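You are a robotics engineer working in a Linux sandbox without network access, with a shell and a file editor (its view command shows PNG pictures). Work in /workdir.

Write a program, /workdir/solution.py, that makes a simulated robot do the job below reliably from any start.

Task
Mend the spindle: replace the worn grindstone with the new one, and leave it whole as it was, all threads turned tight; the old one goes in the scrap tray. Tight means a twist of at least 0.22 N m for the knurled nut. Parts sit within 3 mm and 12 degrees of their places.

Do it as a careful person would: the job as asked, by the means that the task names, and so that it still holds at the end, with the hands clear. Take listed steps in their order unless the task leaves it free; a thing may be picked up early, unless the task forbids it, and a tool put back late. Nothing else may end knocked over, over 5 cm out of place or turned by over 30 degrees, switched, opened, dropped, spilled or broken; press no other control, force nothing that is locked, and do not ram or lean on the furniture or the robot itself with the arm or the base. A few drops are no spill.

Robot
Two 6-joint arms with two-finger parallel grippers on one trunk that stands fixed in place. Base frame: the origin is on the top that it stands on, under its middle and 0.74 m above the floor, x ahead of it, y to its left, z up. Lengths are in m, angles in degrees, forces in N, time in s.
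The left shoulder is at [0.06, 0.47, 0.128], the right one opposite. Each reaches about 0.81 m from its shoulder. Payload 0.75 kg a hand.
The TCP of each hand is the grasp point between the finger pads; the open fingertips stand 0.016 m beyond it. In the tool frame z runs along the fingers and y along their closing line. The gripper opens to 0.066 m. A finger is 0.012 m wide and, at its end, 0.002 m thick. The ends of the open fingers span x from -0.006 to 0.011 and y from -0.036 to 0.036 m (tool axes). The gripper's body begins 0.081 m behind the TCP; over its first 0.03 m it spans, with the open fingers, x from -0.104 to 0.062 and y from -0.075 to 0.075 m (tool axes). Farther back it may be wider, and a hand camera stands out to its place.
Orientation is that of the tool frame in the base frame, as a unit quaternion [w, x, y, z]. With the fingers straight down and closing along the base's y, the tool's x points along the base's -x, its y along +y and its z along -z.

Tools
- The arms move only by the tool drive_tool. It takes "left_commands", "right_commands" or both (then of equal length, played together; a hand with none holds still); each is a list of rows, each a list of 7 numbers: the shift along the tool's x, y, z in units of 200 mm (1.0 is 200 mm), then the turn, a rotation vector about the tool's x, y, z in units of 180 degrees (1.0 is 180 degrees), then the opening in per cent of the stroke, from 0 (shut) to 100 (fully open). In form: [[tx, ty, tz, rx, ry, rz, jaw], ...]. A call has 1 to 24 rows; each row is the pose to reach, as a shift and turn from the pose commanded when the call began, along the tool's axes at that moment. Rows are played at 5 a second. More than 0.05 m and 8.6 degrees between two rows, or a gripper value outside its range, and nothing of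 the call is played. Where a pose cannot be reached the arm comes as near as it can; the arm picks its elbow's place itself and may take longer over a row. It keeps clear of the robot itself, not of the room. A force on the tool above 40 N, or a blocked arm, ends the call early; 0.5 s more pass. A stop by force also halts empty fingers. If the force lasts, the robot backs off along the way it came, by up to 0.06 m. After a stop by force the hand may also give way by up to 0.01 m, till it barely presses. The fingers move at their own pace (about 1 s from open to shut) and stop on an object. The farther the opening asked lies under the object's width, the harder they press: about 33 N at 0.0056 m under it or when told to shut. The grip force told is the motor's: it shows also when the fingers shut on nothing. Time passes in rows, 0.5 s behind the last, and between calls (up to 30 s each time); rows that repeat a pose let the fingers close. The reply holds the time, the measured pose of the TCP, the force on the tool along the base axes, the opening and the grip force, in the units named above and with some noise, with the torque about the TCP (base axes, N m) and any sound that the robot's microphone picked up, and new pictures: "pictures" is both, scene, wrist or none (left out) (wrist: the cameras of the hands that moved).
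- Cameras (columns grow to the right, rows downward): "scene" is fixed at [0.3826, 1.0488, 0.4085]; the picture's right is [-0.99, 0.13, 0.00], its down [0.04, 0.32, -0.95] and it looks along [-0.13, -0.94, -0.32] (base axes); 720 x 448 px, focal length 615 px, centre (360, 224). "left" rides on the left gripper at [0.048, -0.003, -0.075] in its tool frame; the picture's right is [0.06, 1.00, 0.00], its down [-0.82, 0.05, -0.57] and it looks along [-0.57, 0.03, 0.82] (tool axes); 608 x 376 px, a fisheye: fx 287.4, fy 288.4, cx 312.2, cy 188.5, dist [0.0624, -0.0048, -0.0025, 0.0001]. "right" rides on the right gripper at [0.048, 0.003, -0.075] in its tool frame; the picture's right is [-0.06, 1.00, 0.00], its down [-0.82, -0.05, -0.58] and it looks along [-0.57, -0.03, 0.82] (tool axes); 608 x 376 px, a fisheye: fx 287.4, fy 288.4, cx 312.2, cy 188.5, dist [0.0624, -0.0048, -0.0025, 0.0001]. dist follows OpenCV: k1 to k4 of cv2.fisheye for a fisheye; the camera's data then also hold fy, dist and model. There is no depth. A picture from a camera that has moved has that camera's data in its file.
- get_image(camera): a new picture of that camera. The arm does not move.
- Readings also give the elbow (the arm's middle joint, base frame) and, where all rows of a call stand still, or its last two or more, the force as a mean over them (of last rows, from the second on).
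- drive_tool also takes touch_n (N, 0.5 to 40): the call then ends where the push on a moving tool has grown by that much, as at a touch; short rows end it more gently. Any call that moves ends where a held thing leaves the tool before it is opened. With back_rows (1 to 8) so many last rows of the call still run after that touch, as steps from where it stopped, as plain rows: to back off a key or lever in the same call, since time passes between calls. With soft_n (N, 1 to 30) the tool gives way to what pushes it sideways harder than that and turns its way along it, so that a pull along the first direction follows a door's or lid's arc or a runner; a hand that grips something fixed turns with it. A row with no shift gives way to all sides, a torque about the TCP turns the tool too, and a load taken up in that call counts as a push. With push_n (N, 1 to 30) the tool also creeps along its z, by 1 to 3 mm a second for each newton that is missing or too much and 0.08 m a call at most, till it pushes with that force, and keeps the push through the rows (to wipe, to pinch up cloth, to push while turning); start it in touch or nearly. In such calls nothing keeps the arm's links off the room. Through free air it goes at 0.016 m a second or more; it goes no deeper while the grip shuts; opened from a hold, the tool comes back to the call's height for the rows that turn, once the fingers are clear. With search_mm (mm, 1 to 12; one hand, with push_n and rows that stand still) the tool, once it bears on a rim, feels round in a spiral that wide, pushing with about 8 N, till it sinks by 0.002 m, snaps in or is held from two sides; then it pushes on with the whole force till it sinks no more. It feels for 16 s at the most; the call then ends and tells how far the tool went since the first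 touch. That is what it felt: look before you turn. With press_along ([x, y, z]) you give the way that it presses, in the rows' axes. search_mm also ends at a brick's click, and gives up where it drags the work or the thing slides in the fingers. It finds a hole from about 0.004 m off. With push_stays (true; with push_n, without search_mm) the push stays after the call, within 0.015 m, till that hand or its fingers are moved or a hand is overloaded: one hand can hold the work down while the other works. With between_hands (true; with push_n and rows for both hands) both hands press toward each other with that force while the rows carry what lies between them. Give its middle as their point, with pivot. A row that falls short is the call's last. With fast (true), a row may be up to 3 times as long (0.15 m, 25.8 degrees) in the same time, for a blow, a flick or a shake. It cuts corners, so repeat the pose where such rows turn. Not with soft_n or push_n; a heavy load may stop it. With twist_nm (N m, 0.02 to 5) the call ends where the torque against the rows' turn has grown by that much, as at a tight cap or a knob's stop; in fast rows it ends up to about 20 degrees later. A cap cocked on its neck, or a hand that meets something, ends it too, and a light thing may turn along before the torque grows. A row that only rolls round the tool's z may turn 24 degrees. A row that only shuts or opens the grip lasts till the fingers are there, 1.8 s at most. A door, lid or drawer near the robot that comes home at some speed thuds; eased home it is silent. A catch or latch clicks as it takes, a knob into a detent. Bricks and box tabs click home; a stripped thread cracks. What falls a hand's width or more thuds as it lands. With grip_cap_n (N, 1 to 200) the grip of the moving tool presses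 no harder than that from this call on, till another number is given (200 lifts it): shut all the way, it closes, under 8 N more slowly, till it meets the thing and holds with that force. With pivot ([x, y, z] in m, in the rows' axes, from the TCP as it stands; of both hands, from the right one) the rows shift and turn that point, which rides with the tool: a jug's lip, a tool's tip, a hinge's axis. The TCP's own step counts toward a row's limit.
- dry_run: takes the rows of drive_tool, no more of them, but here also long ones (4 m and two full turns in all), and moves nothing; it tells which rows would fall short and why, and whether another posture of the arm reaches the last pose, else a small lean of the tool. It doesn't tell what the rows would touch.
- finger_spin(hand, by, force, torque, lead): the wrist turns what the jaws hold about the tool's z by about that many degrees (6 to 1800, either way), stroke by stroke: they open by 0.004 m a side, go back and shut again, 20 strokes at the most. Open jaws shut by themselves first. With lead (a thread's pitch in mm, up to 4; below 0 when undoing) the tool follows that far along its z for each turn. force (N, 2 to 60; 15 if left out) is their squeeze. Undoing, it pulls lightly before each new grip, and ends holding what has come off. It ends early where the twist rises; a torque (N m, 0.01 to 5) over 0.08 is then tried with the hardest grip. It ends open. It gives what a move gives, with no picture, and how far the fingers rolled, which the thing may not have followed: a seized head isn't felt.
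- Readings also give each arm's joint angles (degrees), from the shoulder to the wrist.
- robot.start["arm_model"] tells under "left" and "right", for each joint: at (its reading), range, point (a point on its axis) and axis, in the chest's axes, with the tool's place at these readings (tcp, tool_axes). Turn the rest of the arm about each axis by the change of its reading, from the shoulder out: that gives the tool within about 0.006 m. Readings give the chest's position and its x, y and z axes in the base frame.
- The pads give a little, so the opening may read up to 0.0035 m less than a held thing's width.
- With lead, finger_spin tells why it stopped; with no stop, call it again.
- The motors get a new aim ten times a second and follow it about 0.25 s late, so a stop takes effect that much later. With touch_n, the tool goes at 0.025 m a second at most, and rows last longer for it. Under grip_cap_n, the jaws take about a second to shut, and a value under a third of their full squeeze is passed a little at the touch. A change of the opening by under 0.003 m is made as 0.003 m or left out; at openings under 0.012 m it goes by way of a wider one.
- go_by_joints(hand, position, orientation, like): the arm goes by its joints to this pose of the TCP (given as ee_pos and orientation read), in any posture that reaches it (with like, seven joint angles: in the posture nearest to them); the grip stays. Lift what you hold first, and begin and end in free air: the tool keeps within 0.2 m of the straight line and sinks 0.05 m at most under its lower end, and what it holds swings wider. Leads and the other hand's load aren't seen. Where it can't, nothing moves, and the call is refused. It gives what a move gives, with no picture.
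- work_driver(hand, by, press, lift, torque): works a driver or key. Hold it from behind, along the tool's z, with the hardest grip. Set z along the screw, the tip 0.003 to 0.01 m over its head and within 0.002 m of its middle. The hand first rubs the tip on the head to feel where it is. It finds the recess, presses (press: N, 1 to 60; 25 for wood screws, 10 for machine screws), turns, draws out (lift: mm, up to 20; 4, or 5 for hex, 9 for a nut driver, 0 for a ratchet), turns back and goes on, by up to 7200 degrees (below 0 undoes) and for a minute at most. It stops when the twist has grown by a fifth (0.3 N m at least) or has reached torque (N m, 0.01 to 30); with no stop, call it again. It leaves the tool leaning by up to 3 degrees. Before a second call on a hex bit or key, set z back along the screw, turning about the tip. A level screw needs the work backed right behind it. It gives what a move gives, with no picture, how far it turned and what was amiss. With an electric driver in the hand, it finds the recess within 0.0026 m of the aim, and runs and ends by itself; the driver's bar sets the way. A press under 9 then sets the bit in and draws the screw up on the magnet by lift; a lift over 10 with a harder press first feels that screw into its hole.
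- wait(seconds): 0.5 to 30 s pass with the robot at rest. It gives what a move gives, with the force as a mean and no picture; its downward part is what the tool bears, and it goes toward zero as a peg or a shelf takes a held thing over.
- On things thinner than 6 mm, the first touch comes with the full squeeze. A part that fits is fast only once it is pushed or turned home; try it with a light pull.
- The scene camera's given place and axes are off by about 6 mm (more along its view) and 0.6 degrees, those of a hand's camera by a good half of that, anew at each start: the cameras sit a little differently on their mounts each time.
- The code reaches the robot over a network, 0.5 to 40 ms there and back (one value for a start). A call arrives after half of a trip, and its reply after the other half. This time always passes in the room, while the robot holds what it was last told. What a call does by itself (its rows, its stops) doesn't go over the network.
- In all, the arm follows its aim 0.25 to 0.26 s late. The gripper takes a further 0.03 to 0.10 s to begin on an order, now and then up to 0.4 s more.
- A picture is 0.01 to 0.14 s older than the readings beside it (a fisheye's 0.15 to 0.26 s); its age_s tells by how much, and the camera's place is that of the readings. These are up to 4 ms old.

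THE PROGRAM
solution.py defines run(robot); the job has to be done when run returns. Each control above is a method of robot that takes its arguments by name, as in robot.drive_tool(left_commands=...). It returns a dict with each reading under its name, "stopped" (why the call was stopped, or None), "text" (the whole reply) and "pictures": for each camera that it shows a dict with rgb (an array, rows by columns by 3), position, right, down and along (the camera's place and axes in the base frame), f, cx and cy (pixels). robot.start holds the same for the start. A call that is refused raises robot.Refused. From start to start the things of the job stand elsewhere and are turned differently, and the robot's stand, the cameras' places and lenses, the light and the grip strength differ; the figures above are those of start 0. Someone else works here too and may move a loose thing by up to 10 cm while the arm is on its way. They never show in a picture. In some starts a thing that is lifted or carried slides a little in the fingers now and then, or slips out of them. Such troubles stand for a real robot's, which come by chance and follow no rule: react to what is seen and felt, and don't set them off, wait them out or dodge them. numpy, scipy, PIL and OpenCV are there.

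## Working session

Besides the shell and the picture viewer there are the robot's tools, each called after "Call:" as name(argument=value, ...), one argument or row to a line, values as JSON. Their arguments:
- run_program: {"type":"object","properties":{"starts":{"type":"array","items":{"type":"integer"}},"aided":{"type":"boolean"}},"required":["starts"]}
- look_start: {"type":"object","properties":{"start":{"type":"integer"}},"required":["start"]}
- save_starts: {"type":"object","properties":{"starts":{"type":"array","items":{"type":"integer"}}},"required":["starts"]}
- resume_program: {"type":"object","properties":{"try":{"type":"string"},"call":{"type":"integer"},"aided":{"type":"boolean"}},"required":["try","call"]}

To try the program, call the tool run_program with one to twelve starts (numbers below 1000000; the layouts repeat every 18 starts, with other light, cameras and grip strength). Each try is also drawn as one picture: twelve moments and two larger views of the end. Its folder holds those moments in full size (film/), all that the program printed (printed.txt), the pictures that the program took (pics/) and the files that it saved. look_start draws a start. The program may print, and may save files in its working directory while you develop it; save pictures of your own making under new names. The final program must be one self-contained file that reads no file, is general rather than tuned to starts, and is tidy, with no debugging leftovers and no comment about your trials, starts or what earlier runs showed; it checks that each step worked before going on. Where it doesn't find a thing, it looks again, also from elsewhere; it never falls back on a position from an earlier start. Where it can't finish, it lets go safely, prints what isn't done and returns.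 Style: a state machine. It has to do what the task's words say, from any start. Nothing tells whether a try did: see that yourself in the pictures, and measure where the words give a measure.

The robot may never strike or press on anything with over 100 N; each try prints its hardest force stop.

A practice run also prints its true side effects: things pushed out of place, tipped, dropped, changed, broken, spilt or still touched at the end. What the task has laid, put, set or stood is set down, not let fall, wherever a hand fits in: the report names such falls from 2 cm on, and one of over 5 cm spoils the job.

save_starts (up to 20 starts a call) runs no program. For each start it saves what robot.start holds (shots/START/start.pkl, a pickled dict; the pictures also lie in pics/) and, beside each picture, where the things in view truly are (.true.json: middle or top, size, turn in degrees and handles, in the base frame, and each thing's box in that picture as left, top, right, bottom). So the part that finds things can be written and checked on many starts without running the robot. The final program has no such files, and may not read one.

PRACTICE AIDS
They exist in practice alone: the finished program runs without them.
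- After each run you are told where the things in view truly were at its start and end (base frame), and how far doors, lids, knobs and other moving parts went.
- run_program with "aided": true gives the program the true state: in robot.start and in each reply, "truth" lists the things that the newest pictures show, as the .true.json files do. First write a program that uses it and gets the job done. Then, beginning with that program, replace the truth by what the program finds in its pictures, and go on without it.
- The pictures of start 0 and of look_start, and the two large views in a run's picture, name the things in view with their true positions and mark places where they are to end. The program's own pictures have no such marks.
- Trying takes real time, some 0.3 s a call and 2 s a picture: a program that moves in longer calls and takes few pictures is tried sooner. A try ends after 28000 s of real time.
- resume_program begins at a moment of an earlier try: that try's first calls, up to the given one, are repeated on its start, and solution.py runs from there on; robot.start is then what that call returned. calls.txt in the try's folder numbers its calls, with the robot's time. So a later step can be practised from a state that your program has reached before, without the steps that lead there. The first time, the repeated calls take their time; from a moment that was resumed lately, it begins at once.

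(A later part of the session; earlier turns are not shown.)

```bash
cd /workdir; cat dev/src/c_things.py
```

```text
# ------------------------------------------------------------------- the things and their looks

FINGERTIP = 0.016               # beyond the TCP
PAD_MIDDLE = 0.0025             # along the tool's x
FINGER_HALF = 0.005
FULL_OPENING = 0.066
CORNERS = np.array([[-1, -1], [1, -1], [1, 1], [-1, 1]])
PLATE_HALF, PLATE_TOP = np.array([0.0788, 0.0636]), 0.012
SCREW_PLACE = np.array([0.0664, 0.0513])
REST_MIDDLE, REST_HALF, REST_TOP = np.array([0, -0.0465]), np.array([0.0132, 0.0115]), 0.063
COLLAR_RADIUS, COLLAR_TOP = 0.02, 0.061     # the stone lies on it
SHAFT_RADIUS, SHAFT_TOP = 0.006, 0.1115
GUARD_GAP = 55                  # half the angle of its open side
TRAY_HALF, TRAY_RIM, TRAY_FLOOR = np.array([0.065, 0.055]), 0.022, 0.004
LEAFLET_HALF, LEAFLET_TOP, LEAFLET_SLOPE = np.array([0.21, 0.0965]), 0.265, 2.0


@dataclass(eq=False)
class Part:
    """A round part of the spindle.  Its own frame has the origin in the middle of its foot."""
    name: str
    tiers: tuple                # radius and top height of its cylinders, from the widest up
    rings: tuple                # radius and height of the circles that show from above
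    steps: tuple                # and of those that show only on the near side
    colour: tuple               # colour, and the radius and height at which it shows
    bite: float                 # how far the fingertips go below its top
    opening: float              # of the fingers, before they shut on it
    seat: float                 # height of its foot on the spindle
    faintest: float = 0.22      # the least score of its rings in a photo
    place: str = 'spindle'      # or 'table', 'hand', 'tray', 'lost'
    foot: np.ndarray = field(default_factory=lambda: np.zeros(3))
    yaw: float = 0.0            # the guard is open toward its -y
    home: np.ndarray = None     # guard and nut: the pose in which it was found on the spindle
    stance: np.ndarray = None   # and the pose of the hand that held it there
    relays: int = 0             # how often it was set down for a new grip
    tried: tuple = ()           # the yaws at which taking it has failed

    @property
    def radius(self):
        return self.tiers[0][0]

    @property
    def height(self):
        return self.tiers[-1][1]

    @property
    def width(self):
        return 2 * self.tiers[-1][0]

    @property
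    def pose(self):
        return upright(self.foot, self.yaw)

    def outline(self):
        return np.vstack([circle(r, z, 16 + int(1500 * r)) for r, z in self.rings + self.steps])

    def hull(self):
        """Points on the rims of its foot and its top."""
        rims = ((self.radius, 0), (self.radius / 2, 0)) + self.tiers
        return np.vstack([circle(r, z, 12)[:, :3] for r, z in rims])

    def grip(self, foot, yaw, lean):
        """The tool pose in which the middle of the pads meets it."""
        tilt = np.radians(lean)
        depth = (self.bite - FINGER_HALF * abs(np.sin(tilt))) / 2
        pad = np.multiply.outer(FINGERTIP - depth / np.cos(tilt), UP) + [PAD_MIDDLE, 0, 0]
        return hand_pose(foot + np.multiply.outer(self.height - depth, UP), yaw, lean, pad)


def spindle_parts():
    """The stack from the bottom up, and the new stone."""
    stone = dict(tiers=((0.029, 0.025),), rings=((0.029, 0.025), (0.0201, 0.025), (0.0067, 0.025)),
                 steps=(), bite=0.018, opening=FULL_OPENING, seat=COLLAR_TOP)
    return (Part('worn stone', colour=None, faintest=0.12, **stone),
            Part('flange', tiers=((0.02, 0.0047), (0.0135, 0.014)),
                 rings=((0.02, 0.0045), (0.0135, 0.0133), (0.0066, 0.014)),
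                 steps=((0.0135, 0.0057),), colour=None, bite=0.007, opening=0.036, seat=0.086),
            Part('nut', tiers=((0.0167, 0.014),), rings=((0.0167, 0.014), (0.0063, 0.014)),
                 steps=(), colour=('yellow', 0.012, 0.014), bite=0.01, opening=0.048, seat=0.1),
            Part('guard', tiers=((0.0385, 0.112), (0.013, 0.135)),
                 rings=((0.0385, 0.1112), (0.013, 0.1336)), steps=((0.013, 0.1172),),
                 colour=('red', 0.028, 0.115), bite=0.013, opening=0.048, seat=PLATE_TOP),
            Part('new stone', colour=('blue', 0.015, 0.025), place='lost', **stone))


def finger_corners(width, side):
    """Corners of a finger's end in the tool frame, from its back round the tip to its pad."""
    y = width / 2 + 0.0003
    return np.array([[0.013, y + 0.008, -0.005], [0.0081, y + 0.0016, FINGERTIP],
                     [0.0081, y, FINGERTIP], [-0.002, y, FINGERTIP],
                     [-0.0055, y, -0.005]]) * [1, side, 1]


def finger_outline():
    edges = []
    for side in (-1, 1):
        corners = finger_corners(FULL_OPENING, side)[::side]
        for a, b in (corners[0:2], corners[3:5], corners[1:3] if side < 0 else corners[2:4]):
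            edges.append(segment(a + (b - a) / 10, b - (b - a) / 10, 14, contrast=1))
    return np.vstack(edges)


def mask_fingers(photo, width):
    """Mark the fingers in a photo whose pose is given in the tool frame."""
    height, breadth = photo.free.shape
    for side in (-1, 1):
        corners = finger_corners(width, side)
        corners[[0, 4]] += 2 * (corners[[0, 4]] - corners[[1, 3]])
        edge = photo.pixels(corners)
        border = 0 if side < 0 else breadth
        shape = np.int32(np.r_[edge, [[edge[4, 0], height], [border, height],
                                      [border, min(edge[0, 1], edge[1, 1] + 15)]]])
        cv2.fillPoly(photo.free, [shape], 0)
        cv2.polylines(photo.free, [shape], True, 0, 7)


def mask_part(photo, part, pose):
    shape = cv2.convexHull(np.int32(photo.pixels(apply(pose, part.hull()))))
    cv2.fillPoly(photo.free, [shape], 0)
    cv2.polylines(photo.free, [shape], True, 0, 15)


def unhidden(outline, photo, pose, tiers):
    """The points of an outline that no cylinder (radius, top height) on its axis hides."""
    points = outline[:, :3]
    sight = apply(inverse(pose), photo.pose[None, :3, 3]) - points
    nearest = -(points * sight)[:, :2].sum(axis=1) / (sight[:, :2] ** 2).sum(axis=1)
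    hidden, own = np.zeros(len(points), bool), distance(points, [0, 0])
    for radius, top in tiers:
        share = np.clip(nearest, 0, np.maximum((top - points[:, 2]) / sight[:, 2], 0))
        passing = distance(points + share[:, None] * sight, [0, 0])
        hidden |= (passing < np.minimum(radius + 0.001, own - 1e-5)) & (points[:, 2] < top - 0.0015)
    return outline[~hidden]


def ring_map(photo, points, cell, radii):
    """How well circles of these radii round each point of a level grid lie on edges."""
    pixels = photo.pixels(points)
    across, down = slopes(blur(sample(photo.rgb, pixels), 0.9))
    floor = (2 * photo.grain) ** 2
    weight = photo.shows(pixels) / ((across ** 2 + down ** 2).sum(axis=2) + floor)
    directions = ((across + 1j * down) ** 2).sum(axis=2) * weight
    maps = []
    for radius in radii:
        x, y, _ = np.moveaxis(grid(*[span(radius + 3 * cell, cell)] * 2), -1, 0)
        band = np.exp(-0.5 * ((np.hypot(x, y) - radius) / max(0.7 * cell, 0.02 * radius)) ** 2)
        kernel = np.complex64(band / band.sum() * np.exp(-2j * np.arctan2(y, x)))
        maps.append(fftconvolve(directions, kernel, 'same').real)
    return maps


def shows_colour(photo, part, poses):
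    """Share of the visible top that has the part's colour, or none if the part has none."""
    name, radius, height = part.colour or (None, 0.8 * part.rings[1][0], part.height)
    pixels = photo.pixels(apply(poses, circle(radius, height, 16)[:, :3]))
    rgb, shown = sample(photo.rgb, pixels), photo.shows(pixels)
    if name:
        share = colour_share(rgb, name)
    else:
        share = np.min([1 - colour_share(rgb, other) for other in ('red', 'blue')], axis=0)
    return (share * shown).sum(axis=-1) / np.maximum(shown.sum(axis=-1), 8)


def part_guesses(photo, part, near, reach, count=4):
    """Likely poses of a part that stands at the height of `near`, the best first."""
    cell = np.clip(photo.pixel_size(near + part.height * UP), 0.0006, 0.0014)
    offsets = span(reach + part.radius, cell)
    feet = grid(offsets, offsets) + near
    maps = []
    for height in {z for _, z in part.rings}:
        maps += ring_map(photo, feet + height * UP, cell, [r for r, z in part.rings if z == height])
    score = np.exp(np.log(np.maximum(maps, 0.03)).mean(axis=0)).astype(np.float32)
    peaks = (score == cv2.dilate(score, np.ones((9, 9)))) & (score > 0.07)
    peaks &= distance(feet, near) <= reach
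    if not peaks.any():
        return []
    poses = upright(feet[peaks])
    score = score[peaks] * shows_colour(photo, part, poses)
    return [(score[k], poses[k]) for k in np.argsort(-score)[:count] if score[k] > 0.05]


def fit_part(photo, part, pose, cov, search=0):
    """Refine the pose of a part, with `cov` for its top.  Returns it and a quality up to 1."""
    shaft = ((SHAFT_RADIUS, SHAFT_TOP - pose[2, 3]),) if part.place == 'spindle' else ()
    outline = unhidden(part.outline(), photo, pose, part.tiers + shaft)
    outline[:, 2] -= part.height
    top = upright(part.height * UP)
    fit = align(photo, outline, pose @ top, cov, search)
    pose = fit.pose @ inverse(top)
    radii = np.linalg.norm(outline[:, :2], axis=1)
    weakest = min(fit.quality(np.isclose(radii, radius)) for radius, _ in part.rings)
    colour = min(1, 2 * shows_colour(photo, part, pose[None])[0])
    return pose, colour * min(1, 2 * fit.shown.mean()) * (2 * fit.quality() + weakest) / 3


def guard_fit(photo, guard, foot, yaws):
    """For each yaw: how well the guard's open side then agrees with the red of its wall."""
    wall = np.array([circle(guard.radius, z, 240)[:, :3] for z in (0.012, 0.024, 0.036)])
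    sight = photo.pose[:2, 3] - foot[:2] - wall[0, :, :2]
    facing = (sight * wall[0, :, :2]).sum(axis=1) / np.linalg.norm(sight, axis=1) / guard.radius
    pixels = photo.pixels(wall + foot)
    red = (2 * sample(colour_share(photo.rgb, 'red'), pixels) - 1) * photo.shows(pixels)
    is_open = abs(wrapped(heading(wall[0]) - np.c_[yaws] + 90)) < GUARD_GAP
    return np.where(is_open, -0.5, 0.5) @ (red.mean(axis=0) * np.maximum(facing - 0.2, 0))


def sides(corners, count):
    """The outlines of a polygon's sides, short of its corners."""
    ends = zip(corners, np.roll(corners, -1, axis=0))
    return [segment(a + (b - a) / 16, b - (b - a) / 16, count) for a, b in ends]


def spindle_outline(photo, pose, stack):
    """What a camera sees of the edges of the spindle, with a stack of parts on it."""
    eye = apply(inverse(pose), photo.pose[None, :3, 3])[0]
    edges = [circle(0.0045, 0.0135, 12, screw, contrast=1) for screw in SCREW_PLACE * CORNERS]
    edges += [side for side in sides(np.c_[PLATE_HALF * CORNERS, np.full(4, PLATE_TOP)], 24)
              if np.cross(side[0, 3:6], eye - side[0, :3])[2] > -0.0035]
    tiers = [(0.027, COLLAR_TOP - 0.008), (COLLAR_RADIUS, COLLAR_TOP), (SHAFT_RADIUS, SHAFT_TOP)]
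    tiers += [(radius, part.seat + top) for part in stack for radius, top in part.tiers]
    if any(part.name == 'guard' for part in stack):
        edges.append(stack[-1].outline() + [0, 0, PLATE_TOP, 0, 0, 0, 0])
    else:
        edges += sides(np.c_[REST_HALF * CORNERS + REST_MIDDLE, np.full(4, REST_TOP)], 8)
        edges += [circle(COLLAR_RADIUS, COLLAR_TOP, 40), circle(0.005, SHAFT_TOP, 40)]
    return unhidden(np.vstack(edges), photo, pose, tiers)


def plate_guess(photo, axis):
    """The pose of the plate, but for half a turn, from the place of its axis."""
    cell = 0.0015
    offsets = span(0.125, cell)
    pixels = photo.pixels(grid(offsets, offsets, PLATE_TOP) + axis)
    shown = photo.shows(pixels)
    grey = np.log(sample(photo.rgb, pixels).mean(axis=2) + 20)
    spots = np.clip(blur(grey, 5) - blur(grey, 1.5), 0, 0.4) * shown
    edges = [blur(np.tanh(abs(slope) * 30) * shown, 1) for slope in slopes(blur(grey, 1))]
    shifts = grid(span(0.012, cell), span(0.012, cell)).reshape(-1, 3)
    screws, corners = (np.c_[half * CORNERS, np.zeros(4)] for half in (SCREW_PLACE, PLATE_HALF))
    rim = np.vstack(sides(corners, 12))
    best = (-1, None)
    for yaw in range(0, 180, 2):
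        poses = upright(shifts, yaw)
        at_screws, at_rim = (apply(poses, p[:, :3])[..., :2] / cell + len(offsets) // 2
                             for p in (screws, rim))
        way = abs(rim[:, 3:6] @ poses[0, :3, :3].T)
        on_edge = sample(edges[0], at_rim) * way[:, 1] + sample(edges[1], at_rim) * way[:, 0]
        score = sample(spots, at_screws).sum(axis=1) + on_edge.mean(axis=1)
        if score.max() > best[0]:
            best = score.max(), upright(axis + shifts[score.argmax()], yaw)
    return best[1]


def find_tray(photo, near, reach):
    """The tray's pose, and the share of it that was seen."""
    cell = 0.002 + reach / 150
    offsets = span(reach + 0.09, cell)
    points = grid(offsets + near[0], offsets + near[1], TRAY_RIM - 0.004)
    pixels = photo.pixels(points)
    yellow = sample(colour_share(photo.rgb, 'yellow'), pixels)
    evidence = (2 * yellow - 1) * photo.shows(pixels)
    patch = grid(span(0.09, cell), span(0.09, cell))
    aside = 0.1 * distance(points, near) + (distance(points, near) > reach)
    best = (None, -1)
    for yaw in range(0, 180, 6):
        inside = (abs(patch @ about(2, np.radians(yaw)))[..., :2] < TRAY_HALF).all(axis=2)
        score = fftconvolve(evidence, np.float32(inside / inside.sum()), 'same')
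        k = np.unravel_index(np.argmax(score - aside), score.shape)
        if score[k] > best[1]:
            best = upright(points[k] * [1, 1, 0], yaw), score[k]
    return best


def shows_tray(photo, pose):
    """Whether what a photo shows of the tray's supposed place is all yellow."""
    floor = grid(*(span(half - 0.008, 0.004) for half in TRAY_HALF), TRAY_FLOOR)
    pixels = photo.pixels(apply(pose, floor))
    yellow = sample(colour_share(photo.rgb, 'yellow'), pixels)[photo.shows(pixels)]
    return len(yellow) > 20 and yellow.mean() > 0.8


def print_map(photo, known):
    """1 where a photo shows print on bright paper, -1 where not, 0 over the known things."""
    def morphed(image, operation, size):
        disc = cv2.getStructuringElement(cv2.MORPH_ELLIPSE, (size, size))
        return cv2.morphologyEx(np.uint8(image), operation, disc).astype(np.float32)

    shown = photo.free.copy()
    for points in known:
        cv2.fillPoly(shown, [cv2.convexHull(np.int32(photo.pixels(points)))], 0)
    grey = photo.rgb.mean(axis=2)
    bright = 0.6 * np.percentile(grey[shown > 0], 75)
    ink = False
    for size, contrast in ((13, 0.07), (95, 0.3)):
        paper = morphed(grey * shown, cv2.MORPH_CLOSE, size)
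        ink |= (paper - grey > contrast * paper + 2 * photo.grain) & (paper > bright)
    filled = morphed(morphed(ink * shown, cv2.MORPH_CLOSE, 45), cv2.MORPH_OPEN, 9)
    return blur((2 * filled - 1) * shown, 2)


def find_leaflet(photos, spindle, known):
    """The pose of the leaflet's stand, which faces the spindle; None where none is near."""
    (half, depth), top = LEAFLET_HALF, LEAFLET_TOP
    x, z, _ = grid(np.linspace(0.015 - half, half - 0.015, 13),
                   np.linspace(0.012, top - 0.012, 8)).reshape(-1, 3).T
    face = np.c_[x, z / LEAFLET_SLOPE - depth, z]
    around = np.r_[face[:13] - [0, 0.015, 0.012], face[::13] - [0.025, 0, 0],
                   face[12::13] + [0.025, 0, 0]]
    points = np.r_[face, around]
    weights = np.r_[np.ones(len(face)), -np.ones(len(around))] / len(face)
    maps = [print_map(photo, known) for photo in photos]

    def scores(poses):
        total, placed = np.zeros(len(poses)), apply(poses, points)
        for photo, printed in zip(photos, maps):
            eye = apply(inverse(poses), photo.pose[None, :3, 3])[:, 0] - face.mean(axis=0)
            facing = np.clip(eye @ [0, -LEAFLET_SLOPE, 1] / np.linalg.norm(eye, axis=1), 0, 1)
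            seen = sample(printed, photo.pixels(placed), cv2.BORDER_CONSTANT)
            total += facing * (seen @ weights)
        return total

    places = grid(span(0.6, 0.025), span(0.6, 0.025)).reshape(-1, 3)
    places = places[abs(distance(places, [0, 0]) - 0.38) < 0.22]
    poses = np.vstack([upright(places + spindle, heading(places) - 90 + turn)
                       for turn in span(48, 12)])
    for step in (0.012, 0.005):
        best = poses[np.argmax(scores(poses))]
        shifts = grid(span(3 * step, step), span(3 * step, step)).reshape(-1, 3)
        poses = best @ np.vstack([upright(shifts, turn) for turn in span(900 * step, 300 * step)])
    score = scores(poses)
    return poses[np.argmax(score)] if score.max() > 0.3 else None


def bare_table(photos, spindle, points):
    """Which points of a grid some photo shows to be plain table top, like that at the spindle."""
    bare = np.zeros(points.shape[:2], bool)
    for photo in photos:
        pixels = photo.pixels(points)
        shade = np.log(blur(sample(photo.rgb, pixels), 0.8) + 10)
        plain = photo.shows(pixels) & (np.hypot(*slopes(shade)).max(axis=2) < 0.035)
        plain &= distance(points, photo.pose[:3, 3]) < 1.5 * photo.pose[2, 3]
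        near = plain & (abs(distance(points, spindle) - 0.14) < 0.04)
        if near.sum() > 100:
            change = shade - np.median(shade[near], axis=0)
            alike = (np.ptp(change, axis=2) < 0.05) & (abs(change.mean(axis=2)) < 0.3)
            bare |= plain & alike
    return bare
```

```bash
cd /workdir; cat dev/src/d_arm.py
```

```text
# ---------------------------------------------------------------------------------------- arm

ROW_TURN = 8.0                  # the most that a plain row may turn
SWING_INWARD = 76.7             # farther toward the middle, the arm would meet the trunk
PLAY = np.radians([0.3, 0.7, 0.75, 0.25, 0.4, 0.15])    # lost motion where a joint reverses


class Arm:
    """One arm.  Its poses are true ones: the readings corrected by the learnt joint offsets."""

    def __init__(self, robot, side):
        self.robot, self.side, self.reading = robot, side, robot.start
        self.sign = 1 if side == 'left' else -1
        model = robot.start['arm_model'][side]
        self.shoulder = np.add(robot.start['chest position'], model['point'][1])
        self.limits = np.radians(np.delete(model['range'], 2, axis=0))
        self.limits[0] = np.sort(self.sign * np.radians([-SWING_INWARD, 100]))
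        self.limits[2, 0] = ELBOW_BEND + np.radians(12)
        self.rest_pose = hand_pose([0.3, 0.42 * self.sign, 0.325], 0, 0)
        self.given_mount = inverse(self.read_pose()) @ camera_pose(robot.start['pictures'][side])
        self.mount = self.given_mount
        self.tint = camera_tint(robot.start['pictures'][side])
        self.offsets = np.zeros(6)
        self.aim = self.read_joints()
        self.slack = np.zeros(6)    # where each joint's aim stands within its play
        self.opening = FULL_OPENING
        self.load = None            # the part in the hand
        self.hold = np.eye(4)       # and its pose in the tool frame

    def read(self, name):
        return self.reading[f'{self.side}_{name}']

    def read_pose(self):
        w, x, y, z = self.read('orientation')
        return frame(Rotation.from_quat([x, y, z, w]).as_matrix(), np.array(self.read('ee_pos')))

    def read_joints(self):
        return joints_of(self.shoulder, self.read_pose())

    def pose(self):
        return pose_of(self.shoulder, self.read_joints() + self.offsets)

    def height(self):
        return self.pose()[2, 3]

    def twist(self):
        """The torque on the tool about its own axis."""
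        return np.dot(self.read('ft_torque'), self.read_pose()[:3, 2])

    def joints_for(self, pose):
        return joints_of(self.shoulder, pose) - self.offsets

    def leeway(self, q):
        """Degrees to the nearest joint limit."""
        return np.degrees(np.minimum(q - self.limits[:, 0], self.limits[:, 1] - q).min(axis=-1))

    def drive(self, aims, **options):
        """Play one row for each set of joint aims.  Returns whether a twist limit ended it."""
        poses = pose_of(self.shoulder, np.asarray(aims))
        while len(poses):
            base = inverse(pose_of(self.shoulder, self.aim))
            steps = np.array([step_of(base @ pose) for pose in poses[:24]])
            steps = steps[np.cumsum(np.linalg.norm(steps[:, :3], axis=1) > 2.8) == 0]
            rows = np.c_[steps[:, 3:] / 0.2, steps[:, :3] / np.pi,
                         np.full(len(steps), 100 * self.opening / FULL_OPENING)]
            options[f'{self.side}_commands'] = rows.tolist()
            self.reading = self.robot.drive_tool(**options)
            end, poses = poses[len(steps) - 1], poses[len(steps):]
            stop, miss = self.reading['stopped'], np.linalg.norm((self.read_pose() - end)[:3, 3])
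            if not stop and 'out of reach' in self.reading['text'] and miss > 0.025:
                stop = 'out of reach'
            if stop:
                self.aim, self.slack = self.read_joints(), np.zeros(6)
                if 'torque grew' in stop:
                    return True
                raise Setback(f'the {self.side} arm did not get there: {stop}')
            self.aim = joints_of(self.shoulder, end)
        return False

    def follow(self, path, pace=0.035, turn=ROW_TURN, rest=0, **options):
        """Make the joints read as a path says, by `pace` metres and `turn` degrees a row.

        The aims lead by as much as the joints trail now, and take up the play at reversals."""
        trail, corners = self.aim - self.slack - self.read_joints(), [self.aim]
        for q, change in zip(path, np.diff(np.vstack([self.read_joints(), path]), axis=0)):
            moves = abs(change) > np.radians(0.08)
            self.slack = np.where(moves, np.sign(change) * PLAY / 2, self.slack)
            corners.append(q + trail + self.slack)
        fine = np.linspace(corners[:-1], corners[1:], 12, axis=1).reshape(-1, 6)
        poses = pose_of(self.shoulder, fine)
        shifts = np.linalg.norm(np.diff(poses[:, :3, 3], axis=0), axis=1)
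        turns = angle_between(poses[:-1], poses[1:])
        time = np.r_[0, np.cumsum(np.maximum(shifts / pace, turns / turn) + 1e-9)]
        moments = np.linspace(0, time[-1], int(np.ceil(time[-1])) + 1)[1:]
        rows = np.array([np.interp(moments, time, joint) for joint in fine.T]).T
        if turn > ROW_TURN:
            options['fast'] = True
        return self.drive(np.r_[rows, np.tile(rows[-1], (rest, 1))], **options)

    def move(self, rise, degrees=0.0, axis=np.zeros(3), **options):
        """Raise the tool, and turn it about the vertical through the point `axis`."""
        count = int(max(abs(rise) / 0.01, abs(degrees) / 8)) + 1
        share = np.arange(1, count + 1) / count
        change = upright(axis + np.outer(share, rise * UP), share * degrees) @ upright(-axis)
        path = self.joints_for(change @ self.pose())
        if self.leeway(path).min() < min(0, self.leeway(self.read_joints()) - 0.5):
            raise Setback(f'the {self.side} arm is at the end of its reach')
        return self.follow(path, **options)

    def steer(self, pose):
        """One step toward a pose nearby."""
        self.follow([0.2 * self.read_joints() + 0.8 * self.joints_for(pose)], pace=0.01)

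    def settle(self, pose):
        """Come down to a pose from just above it, till the tool is well centred there."""
        for attempt in range(5):
            for height in (0.01, 0.004, -0.001):
                self.steer(raised(pose, height))
            if distance(self.pose()[:3, 3], pose[:3, 3]) < 0.0007 + 0.0002 * attempt:
                return

    def push(self):
        """The upward force on the tool."""
        return self.read('wrist_force')[2]

    def sink(self, pose, depth):
        """One step down, staying over a pose."""
        self.steer(raised(pose, self.height() - pose[2, 3] - depth))

    def lower(self, pose, push=5.0):
        """Go on down to a pose in short steps.  Returns whether something holds the tool up.

        That shows as a rise of the force by about `push`, or by less if the step falls short."""
        forces = [1.5]
        for _ in range(60):
            height, aim = self.height(), self.aim
            step = min(height - pose[2, 3] + 0.0005, 0.005)
            if step < 0.0017:
                break
            self.sink(pose, step)
            share = np.clip((height - self.height()) / (0.8 * step), 0, 1)
            if self.push() - max(np.median(forces), 1) > push * (0.6 + share):
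                self.drive([aim + share * (self.aim - aim)])
                return True
            forces.append(self.push())
        return False

    def press(self, pose, force):
        """Press down at a pose and ease off again.  Returns whether a snap was heard."""
        aim, slack, snapped = self.aim, self.slack, False
        for _ in range(25):
            self.sink(pose, 0.0025 if self.push() < force - 10 else 0.0017)
            snapped = 'snap' in str(self.reading.get('heard'))
            if snapped or self.push() > force:
                break
        self.drive([aim])
        self.slack = slack
        return snapped

    def comes_up(self, pull):
        """Pull lightly at what the fingers grip, and ease off again if it stays."""
        aim, slack, height = self.aim, self.slack, self.height()
        for _ in range(5):
            self.move(0.003)
            if self.height() - height > 0.0035:
                return True
            if -self.push() > pull:
                break
        self.drive([aim])
        self.slack = slack
        return False

    def set_fingers(self, opening):
        self.opening = opening
        self.drive([self.aim] * 2)

    def grips(self, part):
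        return self.opening == 0 and -0.004 < self.read('width') - part.width < 0.0025

    def place_photo(self, photo):
        photo.pose = pose_of(self.shoulder, photo.joints + self.offsets) @ self.mount
        return photo

    def photo_of(self, picture):
        photo = Photo(picture, self.mount, self.tint)
        mask_fingers(photo, self.read('width'))
        photo.joints = joints_of(self.shoulder, camera_pose(picture) @ inverse(self.given_mount))
        return self.place_photo(photo)

    def picture(self):
        return self.robot.get_image(camera=self.side)['pictures'][self.side]

    def photo(self):
        return self.photo_of(self.picture())

    def fit_mount(self, pictures):
        """Find how the camera sits on the hand from the outline of the open fingers."""
        brightest = np.max([picture['rgb'] for picture in pictures], axis=0)
        photo = Photo(dict(pictures[0], rgb=brightest), self.given_mount)
        fit = align(photo, finger_outline(), np.eye(4), spread(0.25, 0.003), 28, pieces=2)
        if fit.quality() < 0.7:
            raise Setback(f'the {self.side} camera does not show the fingertips')
        self.mount = inverse(fit.pose) @ self.given_mount


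class Calibration:
    """Kalman filter for the arms' joint offsets and the spindle's pose, fed with its pictures."""

    def __init__(self, arms, guard):
        self.arms, self.guard = arms, guard
        self.state = np.zeros(15)
        self.cov = np.diag(np.r_[np.radians([0.8, 0.8, 1, 2, 2, 3.5] * 2), 0.04, 0.04, 0.2] ** 2)
        self.last_joints = {}

    def spindle(self, state=None):
        x, y, yaw = (self.state if state is None else state)[12:]
        return upright([x, y, 0], np.degrees(yaw))

    def learn(self, arm, photo, near):
        """Take in a photo that may show the guarded spindle near a point.  Returns if it did."""
        guesses = part_guesses(arm.place_photo(photo), self.guard, near, 0.09, 1)
        if not guesses or guesses[0][0] < 0.15:
            return False
        guess = plate_guess(photo, guesses[0][1][:3, 3] * [1, 1, 0])
        if not self.last_joints:
            self.state[12:] = *guess[:2, 3], np.radians(heading(guess[:3, 0]))
        own = 6 * self.arms.index(arm) + np.arange(6)
        cov = self.cov.copy()
        moved = np.linalg.norm(photo.joints - self.last_joints.get(arm, photo.joints))
        cov[own, own] += np.radians(0.02 + 0.15 * moved) ** 2

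        def seen(state):
            camera = pose_of(arm.shoulder, photo.joints + state[own]) @ arm.mount
            return inverse(camera) @ self.spindle(state)

        slope = np.array([step_of(inverse(seen(self.state)) @ seen(self.state + d)) / 1e-5
                          for d in 1e-5 * np.eye(15)]).T
        prior = slope @ cov @ slope.T + spread(0.05, 0.0002)
        pose = self.spindle()
        start = min((step_of(inverse(pose) @ guess @ upright(np.zeros(3), yaw))
                     for yaw in (0, 180)), key=np.linalg.norm)
        outline = spindle_outline(photo, pose @ nudge(start), [self.guard])
        fit = align(photo, outline, pose, prior, search=10, start=start)
        if fit.quality() < 0.55 or fit.match.sum() < 80:
            return False
        gain = cov @ slope.T @ np.linalg.inv(prior)
        self.state = self.state + gain @ fit.step
        self.cov = cov - gain @ (prior - fit.cov) @ gain.T
        self.last_joints[arm] = photo.joints
        for k, each in enumerate(self.arms):
            each.offsets = self.state[6 * k:6 * k + 6]
        return True
```

```bash
cd /workdir; cat dev/src/e_room.py
```

```text
# --------------------------------------------------------------------------------------- room

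YAWS = np.arange(-180, 180, 10)
LEANS = np.arange(-20, 41, 5)
LINK_RADIUS = 0.035
CLEAR_HEIGHT = SHAFT_TOP + 0.023    # of a carried part's foot over the spindle


@dataclass
class Block:
    """An obstacle: an upright box with rounded corners, or a wedge with its ridge along x."""
    pose: np.ndarray
    radius: float
    top: float
    half: tuple = (0, 0)
    ridge: float = None         # where the wedge is highest, along y

    def gap(self, x, y, z):
        (cos, sin, _), (x0, y0, _) = self.pose[:3, 0].tolist(), self.pose[:3, 3].tolist()
        x, y = x - x0, y - y0
        wide, deep = x, y
        if any(self.half):
            x, y = cos * x + sin * y, cos * y - sin * x
            wide, deep = np.maximum(abs(x) - self.half[0], 0), np.maximum(abs(y) - self.half[1], 0)
        gap = np.maximum(np.sqrt(wide * wide + deep * deep) - self.radius, z - self.top)
        for side in (-1, 1) if self.ridge else ():
            run, rise = self.half[1] - side * self.ridge, self.top
            beyond = (side * rise * (y - self.ridge) + run * (z - rise)) / np.hypot(run, rise)
            gap = np.maximum(gap, beyond - self.radius)
        return gap

    def hull(self, margin):
        rings = [circle(self.radius + margin, z, 12, corner)[:, :3]
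                 for corner in CORNERS * self.half for z in (0, min(self.top, 0.2))]
        return apply(self.pose, np.vstack(rings))


def arm_spheres(arm, q, opening):
    """Middles and radii of spheres that cover the hand and the arm."""
    fingers = [(PAD_MIDDLE, side * (opening / 2 + out), z, radius) for side in (-1, 1)
               for out, z, radius in ((0.002, 0.01, 0.006), (0.007, -0.008, 0.01),
                                      (0.012, -0.03, 0.017), (0.018, -0.06, 0.026))]
    body = [(x, y, -0.101, 0.022) for x in (-0.085, -0.02, 0.045) for y in (-0.056, 0, 0.056)]
    back = [(x, y, -0.15, 0.04) for x in (-0.065, 0.035) for y in (-0.035, 0.035)]
    hand = np.array(fingers + body + back + [(0.06, 0, -0.085, 0.028), (0, 0, -WRIST_TO_TCP, 0.05)])
    middles = apply(pose_of(arm.shoulder, q), hand[:, :3])
    wrist, elbow = middles[..., -1:, :], elbow_of(arm.shoulder, q)[..., None, :]
    links = (elbow + np.c_[[0, 0.25, 0.5, 0.75]] * (wrist - elbow),
             elbow + np.c_[[0.2, 0.4]] * (arm.shoulder - elbow))
    return np.concatenate([middles, *links], axis=-2), np.r_[hand[:, 3], [LINK_RADIUS] * 6]


class Room:
    """What is known to stand on the table, and how the arms keep clear of it."""

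    def __init__(self, arms, parts):
        self.arms, self.parts = arms, parts
        self.spindle = self.tray = self.leaflet = None
        self.ground = LEAFLET_TOP - 0.01    # the hands stay above this till the leaflet is placed
        self.spots = np.zeros((0, 3))       # on bare table

    def stack(self):
        return [part for part in self.parts if part.place == 'spindle']

    def seat(self, part):
        return self.spindle[:3, 3] + part.seat * UP

    def blocks(self, ignoring=()):
        blocks = [Block(np.eye(4), 0.05, 1.0)]
        for arm in self.arms:
            base = upright(arm.shoulder * [1, 1, 0])
            blocks += [Block(base, 0.1, 0.02), Block(base, 0.075, 0.18)]
        if self.spindle is not None:
            blocks += [Block(self.spindle, 0, 0.015, PLATE_HALF),
                       Block(self.spindle, 0.027, COLLAR_TOP),
                       Block(self.spindle, 0.008, SHAFT_TOP),
                       Block(self.spindle @ upright([*REST_MIDDLE, 0]), 0, REST_TOP, REST_HALF)]
        if self.tray is not None and 'tray' not in ignoring:
            blocks.append(Block(self.tray, 0, TRAY_RIM, TRAY_HALF))
        if self.leaflet is not None:
            ridge = LEAFLET_TOP / LEAFLET_SLOPE - LEAFLET_HALF[1]
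            blocks.append(Block(self.leaflet, 0.005, LEAFLET_TOP, LEAFLET_HALF, ridge))
        for part in self.parts:
            if part.place not in ('hand', 'lost') and part not in ignoring:
                blocks += [Block(part.pose, radius, top) for radius, top in part.tiers]
        return blocks

    def gaps(self, points, ignoring=()):
        x, y, z = np.moveaxis(points, -1, 0).astype(np.float32, order='C')
        return np.min([block.gap(x, y, z) for block in self.blocks(ignoring)], axis=0)

    def arm_gaps(self, arm, q, opening, ignoring=()):
        middles, radii = arm_spheres(arm, q + arm.offsets, opening)
        over_ground = middles[..., 2] + 0.005 - np.where(radii == LINK_RADIUS, 0, self.ground)
        return np.minimum(self.gaps(middles, ignoring), over_ground) - radii, radii

    def cost(self, arm, poses, opening=FULL_OPENING, ignoring=()):
        """How awkward tool poses are; infinite where the arm cannot take them."""
        q = arm.joints_for(poses)
        leeway, cost = arm.leeway(q), np.full(poses.shape[:-2], np.inf)
        within = leeway > 1.4
        gaps, radii = self.arm_gaps(arm, q[within], opening, ignoring)
        cramped = (np.maximum(1 - gaps / np.minimum(2 * radii, 0.04), 0) ** 2).sum(axis=-1)
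        cost[within] = np.where(gaps.min(axis=-1) > 0, cramped, np.inf)
        return cost + np.maximum(1 - leeway / 6, 0) ** 2 + 0.3 * (q[..., 5] / np.pi) ** 2

    def handling_cost(self, arm, part, poses, foot):
        """The cost of holding a part that stands at `foot`, and of lifting it from there."""
        ignoring = [part]
        if distance(foot, self.spindle[:3, 3]) < 0.02:
            ignoring += self.stack()
        if distance(foot, self.tray[:3, 3]) < TRAY_HALF[1]:
            ignoring.append('tray')
        lean = np.degrees(np.arcsin(poses[..., 2, 0]))
        return ((lean / np.where(lean < 0, 12, 22)) ** 2
                + self.cost(arm, poses, part.opening, ignoring)
                + self.cost(arm, raised(poses, CLEAR_HEIGHT - foot[2]), part.width, ignoring))

    def clearance(self, arm, path):
        """The least gap that the arm and its load keep on a path."""
        gap = self.arm_gaps(arm, path, arm.read('width'))[0].min()
        if arm.load:
            points = apply(pose_of(arm.shoulder, path + arm.offsets) @ arm.hold, arm.load.hull())
            gap = min(gap, self.gaps(points).min(), points[..., 2].min())
        return gap

    def travel(self, arm, pose):
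        """Take an arm straight up as far as needed, across, and straight down to a pose."""
        columns = []
        for end in (arm.pose(), pose):
            q = arm.joints_for(raised(end, np.arange(0, 0.4, 0.01)))
            leeway = arm.leeway(q)
            columns.append((end[2, 3], q[np.cumsum(leeway < min(0.8, leeway[0] - 0.1)) == 0]))
        routes = []
        for level in np.arange(0, 0.42, 0.01):
            up, down = (q[:1 + max(0, round((level - z) / 0.01))] for z, q in columns)
            across = np.linspace(up[-1], down[-1], 40)
            gap = self.clearance(arm, across)
            routes.append((min(gap, 0.025) - 0.02 * level, gap, up, np.r_[across[1:], down[::-1]]))
            if gap > 0.025:
                break
        _, gap, up, onward = max(routes, key=lambda route: route[0])
        if gap < 0.004:
            raise Setback(f'the {arm.side} arm finds no free way')
        if len(up) > 1:
            arm.follow(up[1:], pace=0.02)
        arm.follow(onward, rest=2)
```

```bash
cd /workdir; sed -n 1,345p dev/src/f_job.py
```

```text
# ---------------------------------------------------------------------------------------- job

PITCH = 0.00175
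THREAD_LENGTH = 0.01            # how far above its seat the nut leaves the thread
TIGHT, FIRM = 0.26, 0.33        # N m as read: what is enough, and what is aimed for
SNAP_FORCE = 35.0               # the hardest press on the guard, N
RELAY = 4.0                     # the cost of setting a part down for a new grip
SETBACKS = 6                    # so often a state may fail
SURVEY = (([0.38, 0.37, 0.32], -15, 0), ([0.27, 0.25, 0.32], -20, 0), ([0.2, 0.2, 0.36], 35, 30),
          ([0.15, 0.2, 0.32], -15, 18), ([0.2, 0.3, 0.32], -70, 12))    # left TCP, yaw and lean
SIGHTS = np.array([[-0.04, 0, 0.18], [-0.055, 0, 0.24], [-0.065, 0, 0.28]])     # in the tool frame
SIGHTS_PAST_LOAD = np.array([[-0.01, side * 0.15, z] for side in (-1, 1) for z in (0.17, 0.22)])


class State(Enum):
    SURVEY = 'find the spindle, the tray and the new stone'
    GAUGE = 'measure where they stand'
    GUARD_OFF = 'take off the guard'
    NUT_OFF = 'unscrew the nut'
    FLANGE_OFF = 'take off the flange'
    WORN_OUT = 'put the worn stone in the scrap tray'
    NEW_IN = 'fit the new stone'
    FLANGE_ON = 'fit the flange'
    NUT_ON = 'start the nut on its thread'
    NUT_DOWN = 'run the nut down'
    NUT_TIGHT = 'tighten the nut'
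    GUARD_ON = 'fit the guard'
    CHECK = 'check that all is in place'
    DONE = 'done'


def cheapest(costs):
    """Index of the least of an array of costs."""
    if not np.isfinite(costs).any():
        raise Setback('no pose within reach is clear of the things around')
    return np.unravel_index(np.argmin(costs), np.shape(costs))


class Job:
    """The state machine.  Each state is a method, which may name a state to go back to."""

    def __init__(self, robot):
        self.robot = robot
        self.arms = [Arm(robot, 'left'), Arm(robot, 'right')]
        self.parts = spindle_parts()
        self.worn, self.flange, self.nut, self.guard, self.new = self.parts
        self.room = Room(self.arms, self.parts)
        self.worker = self.arms[0]      # the arm that is nearer to the spindle
        self.gauged = []                # the arms whose joint offsets have been learnt
        self.views = []                 # (arm, photo) of the survey
        self.stroke = (0, 0)            # the yaws between which the hand turns the nut
        self.nut_lean = 0
        self.setbacks = dict.fromkeys(State, 0)
        self.state = State.SURVEY

    def run(self):
        order = list(State)
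        while self.state is not State.DONE and self.setbacks[self.state] < SETBACKS:
            state = self.state
            try:
                self.state = getattr(self, state.name.lower())() or order[order.index(state) + 1]
            except (Setback, self.robot.Refused) as trouble:
                print(f'Trouble while trying to {state.value}: {trouble}')
                self.attempt(self.recover)
            self.setbacks[state] += order.index(self.state) <= order.index(state)
        if self.state is not State.DONE:
            print('Not done:', '; '.join(s.value for s in order[order.index(self.state):-1]))
        self.leave()

    def attempt(self, action, *arguments):
        try:
            action(*arguments)
        except (Setback, self.robot.Refused) as trouble:
            print(f'Trouble: {trouble}')

    def recover(self):
        """Note what has been dropped, and free the hands that carry nothing."""
        for arm in self.arms:
            if arm.load:
                arm.set_fingers(0)
                if not arm.grips(arm.load):
                    part, arm.load = arm.load, None
                    part.place, part.foot = 'lost', (arm.pose() @ arm.hold)[:3, 3] * [1, 1, 0]
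            if not arm.load and arm.opening < FULL_OPENING:
                arm.set_fingers(FULL_OPENING)

    def leave(self):
        """Set down whatever is held, and take both hands out of the way."""
        self.attempt(self.recover)
        for arm in self.arms:
            if arm.load:
                self.attempt(self.park, arm, 'table')
            if arm.load:
                self.attempt(arm.lower, raised(arm.pose(), -(arm.pose() @ arm.hold)[2, 3] - 0.01))
                self.attempt(self.let_go, arm, 'table')
        for arm in self.arms:
            self.attempt(self.retire, arm)

    # ------------------------------------------------------------------------------- states

    def survey(self):
        self.views = []
        shift = 0.02 * (self.setbacks[State.SURVEY] + self.setbacks[State.GAUGE])
        for arm in self.arms:
            pictures = []
            for (x, y, z), yaw, lean in SURVEY:
                point = [x + shift, (y + shift * np.sin(130 * shift)) * arm.sign, z]
                self.go(arm, hand_pose(point, (yaw + 300 * shift) * arm.sign, lean))
                pictures.append(arm.picture())
            arm.fit_mount(pictures)
            self.views += [(arm, arm.photo_of(picture)) for picture in pictures]
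        for part, height in ((self.guard, PLATE_TOP), (self.new, 0)):
            guesses = [guess for _, photo in self.views for guess in part_guesses(
                photo, part, photo.pose[:3, 3] * [1, 1, 0] + [0.05, 0, height], 0.4, 1)]
            scores, feet = [score for score, _ in guesses], [pose[:3, 3] for _, pose in guesses]
            if max(scores, default=0) < 0.2:
                raise Setback(f'the {part.name} was not seen')
            support = [np.dot(scores, distance(feet, foot) < 0.04) for foot in feet]
            part.foot = feet[np.argmax(np.add(support, scores))]
        self.new.place = 'table'
        self.place_tray([photo for _, photo in self.views], [0.3, 0], 0.55)

    def gauge(self):
        room, guard = self.room, self.guard
        self.worker = min(self.arms, key=lambda arm: distance(arm.shoulder, guard.foot))
        helper = next(arm for arm in self.arms if arm is not self.worker)
        calibration, looks = Calibration(self.arms, guard), []
        for arm, slant in ((helper, 25), (self.worker, 30), (self.worker, 12)):
            point, side = guard.foot + 0.05 * UP, 70 * self.setbacks[State.GAUGE] + arm.sign * 110
            if arm is helper and self.look_costs(arm, point, slant, side)[1].min() > 5:
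                continue
            photo = self.look_at(arm, point, slant, side)
            if calibration.learn(arm, photo, guard.foot):
                guard.foot = calibration.spindle()[:3, 3] + PLATE_TOP * UP
                looks = looks or [v for v in self.views if calibration.learn(*v, guard.foot)]
                looks.append((arm, photo))
            elif arm is self.worker:
                print('The spindle does not show clearly')
                return State.SURVEY if self.setbacks[State.GAUGE] % 2 else State.GAUGE
        self.gauged = list(calibration.last_joints)
        axis, yaw = calibration.spindle()[:3, 3], heading(calibration.spindle()[:3, 0])
        fits = sum(guard_fit(arm.place_photo(photo), guard, axis + PLATE_TOP * UP, [yaw, yaw + 180])
                   for arm, photo in looks)
        guard.yaw = wrapped(yaw + 180 * np.argmax(fits))
        room.spindle = upright(axis, guard.yaw)
        for part in room.stack():
            part.foot = room.seat(part)
        photos = [arm.place_photo(photo) for arm, photo in self.views + looks[-1:]
                  if arm in self.gauged]
        self.place_tray(photos, room.tray[:2, 3], 0.09)
        known = [block.hull(0.012) for block in room.blocks()]
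        room.leaflet, room.ground = find_leaflet(photos, axis, known), 0
        points = grid(np.arange(0, 0.6, 0.005), span(0.5, 0.005))
        bare = blur(bare_table(photos, axis, points), 4) > 0.96
        room.spots = points[::4, ::4][bare[::4, ::4]]
        self.choose_stroke()

    def guard_off(self):
        self.take_off(self.guard)

    def nut_off(self):
        nut = self.nut
        if nut.place == 'lost':
            self.seek(nut)
        if nut.place == 'spindle':
            self.unscrew()
        self.take_off(nut)

    def flange_off(self):
        self.take_off(self.flange)

    def worn_out(self):
        if self.worn.place != 'tray':
            self.let_go(self.bring(self.worn, 'tray'), 'tray')
        self.check_tray()

    def new_in(self):
        self.put_on(self.new)

    def flange_on(self):
        self.put_on(self.flange)

    def nut_on(self):
        arm, nut = self.worker, self.nut
        if nut.place == 'lost':
            self.seek(nut)
        if nut.place == 'spindle':
            self.grip_nut(self.stroke[1])
        else:
            self.bring(nut, 'spindle')
            nut.foot = (arm.pose() @ arm.hold)[:3, 3]
        self.roll_nut(max(self.stroke[0] - self.stroke[1], -200), twist_nm=0.2)
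        if arm.comes_up(10):
            arm.load, nut.place = nut, 'hand'
            arm.move(0.02, pace=0.01)
            raise Setback('the nut has not caught the thread')
        arm.load, nut.place = None, 'spindle'

    def nut_down(self):
        for _ in range(self.most_strokes()):
            near_seat = self.nut_rise() < 0.0015 + PITCH * (self.stroke[1] - self.stroke[0]) / 360
            pace = ROW_TURN if near_seat else self.nut_pace()
            if self.turn_nut(*self.stroke[::-1], turn=pace, twist_nm=0.2):
                if self.nut_rise() < 0.003:
                    return State.NUT_TIGHT
                break
        print('The nut does not come to its seat, and is taken off for a new start')
        self.unscrew()
        return State.NUT_ON

    def nut_tight(self):
        arm, nut = self.worker, self.nut
        self.grip_nut(self.stroke[1])
        at_rest, twist, straining = arm.twist(), 0, 0
        for _ in range(25):
            arm.move(0, -1.2, nut.foot)
            twist = max(twist, at_rest - arm.twist())
            straining += twist > 0.15
            if twist >= FIRM or straining > 7:
                break
        arm.move(0, 1.0, nut.foot)
        arm.set_fingers(nut.opening)
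        if not straining:
            return State.NUT_DOWN
        if twist < TIGHT:
            raise Setback(f'the nut took only {twist:.2f} N m')
        arm.move(nut.bite + 0.025, pace=0.012)

    def guard_on(self):
        self.put_on(self.guard)

    def check(self):
        guard, spindle = self.guard, self.room.spindle
        self.face_guard()
        turned = abs(wrapped(guard.yaw - heading(spindle[:3, 0])))
        if distance(guard.foot, spindle[:3, 3]) > 0.006 or turned > 12:
            print('The guard does not sit in its place')
            self.take(guard, 'spindle')
            return State.GUARD_ON

    # ------------------------------------------------------------------------------ looking

    def go(self, arm, pose):
        for other in self.arms:
            if other is not arm:
                self.retire(other)
        self.room.travel(arm, pose)

    def retire(self, arm):
        if np.linalg.norm((arm.pose() - arm.rest_pose)[:3, 3]) > 0.07:
            self.room.travel(arm, arm.rest_pose)

    def look_costs(self, arm, point, slant=0, side=None):
        """Tool poses that show a point, best from `slant` degrees toward the heading `side`."""
        sights = SIGHTS_PAST_LOAD if arm.load else SIGHTS
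        poses = hand_pose(point, YAWS, np.c_[np.arange(-30, 41, 10)], sights[:, None, None])
        eye = (poses @ arm.mount)[..., :3, 3] - point
        askew = np.degrees(np.arctan2(distance(eye, [0, 0]), eye[..., 2])) - slant
        costs = self.room.cost(arm, poses) + (askew / 20) ** 2 + 2 * np.linalg.norm(eye, axis=-1)
        costs += angle_between(poses, arm.pose()) / 200
        if side is not None:
            costs += (wrapped(heading(eye) - side) / 50) ** 2
        return poses, costs

    def look_at(self, arm, point, slant=0, side=None):
        """Take a photo of a point, with the given arm or else with the one that sees it best."""
        arm = arm or min(self.arms, key=lambda each: self.look_costs(each, point)[1].min()
                         + distance(each.pose()[:3, 3], point))
        if not arm.load and arm.opening < FULL_OPENING:
            arm.set_fingers(FULL_OPENING)
        poses, costs = self.look_costs(arm, point, slant, side)
        self.go(arm, poses[cheapest(costs)])
        return self.check_hold(arm, arm.load) if arm.load else arm.photo()

    def spot(self, photo, part, near, reach):
        """Look for a part in a photo, and note where it stands.  Returns whether it is there."""
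        others = [other.foot for other in self.parts
                  if other is not part and other.place in ('table', 'tray')]
        for score, pose in part_guesses(photo, part, near, reach):
            if score > part.faintest and all(distance(pose[:3, 3], foot) > 0.02 for foot in others):
                pose, quality = fit_part(photo, part, pose, spread(0.1, [0.002, 0.002, 0.003]))
                if quality > 0.3:
                    part.foot = pose[:3, 3]
                    return True
        return False

    def track(self, photo, part):
        """Measure anew where a part is that cannot be far off.  Returns whether it is there."""
        pose, quality = fit_part(photo, part, part.pose, spread(0.1, 0.002), search=12)
        if quality > 0.3:
            part.foot = pose[:3, 3]
        return quality > 0.3

    def seek(self, part):
        """Find a part that is not where it was: look there, then farther and farther around."""
        last, seat = part.foot * [1, 1, 0], self.room.seat(part)
        part.place = 'lost'
        if distance(last, seat) < 0.03:
            part.place, part.foot = 'spindle', seat + THREAD_LENGTH * UP * (part is self.nut)
            if self.track(self.look_at(self.worker, part.foot + part.height * UP, 15), part):
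                return
            part.place, part.foot = 'lost', last
        rings = [circle(r, 0, count)[:, :3] for r, count in ((0, 1), (0.15, 5), (0.3, 9))]
        for point in last + np.vstack(rings):
            if min(self.look_costs(arm, point)[1].min() for arm in self.arms) < 8:
                photo = self.look_at(None, point)
                if self.spot(photo, part, point, 0.2) or self.spot(
                        photo, part, self.room.seat(self.guard), PLATE_HALF[0]):
                    part.place = 'table'
                    return
        raise Setback(f'the {part.name} is not to be seen')

    def place_tray(self, photos, near, reach):
        pose, share = max((find_tray(photo, near, reach) for photo in photos), key=lambda f: f[1])
        if share < 0.5:
            raise Setback('the tray was not seen')
        self.room.tray = pose

    def face_guard(self):
        """Look at the guard's open side, to learn where it stands and how it is turned."""
        guard, yaws = self.guard, np.arange(-180, 180)
        for turn in (50, -50, 130, -130, 0):
            photo = self.look_at(None, guard.foot + 0.05 * UP, 32, guard.yaw - 90 + turn)
            if not self.spot(photo, guard, guard.foot, 0.12):
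                self.seek(guard)
                continue
            fits = guard_fit(photo, guard, guard.foot, yaws)
            best = np.argmax(fits)
            if fits[best] - fits[abs(wrapped(yaws - yaws[best])) > 15].max() > 1.5:
                guard.yaw = yaws[best]
                return
        raise Setback('the open side of the guard does not show')

    def shaft_looks(self, arm, poses):
        """Tool poses, turned like these, that show the shaft beside the load; and their costs."""
        part = arm.load
        sights = np.array([[0.017, side * (part.radius + 0.035), z]
                           for z in (0.07, 0.09) for side in (-1, 1)])
        looks = frame(poses[..., None, :3, :3], self.room.spindle[:3, 3] + SHAFT_TOP * UP)
        looks = looks @ upright(-sights)
        return looks, self.room.cost(arm, looks, part.width) + 20 * (sights[:, 2] - 0.07)

    def find_shaft(self, arm, pose):
```

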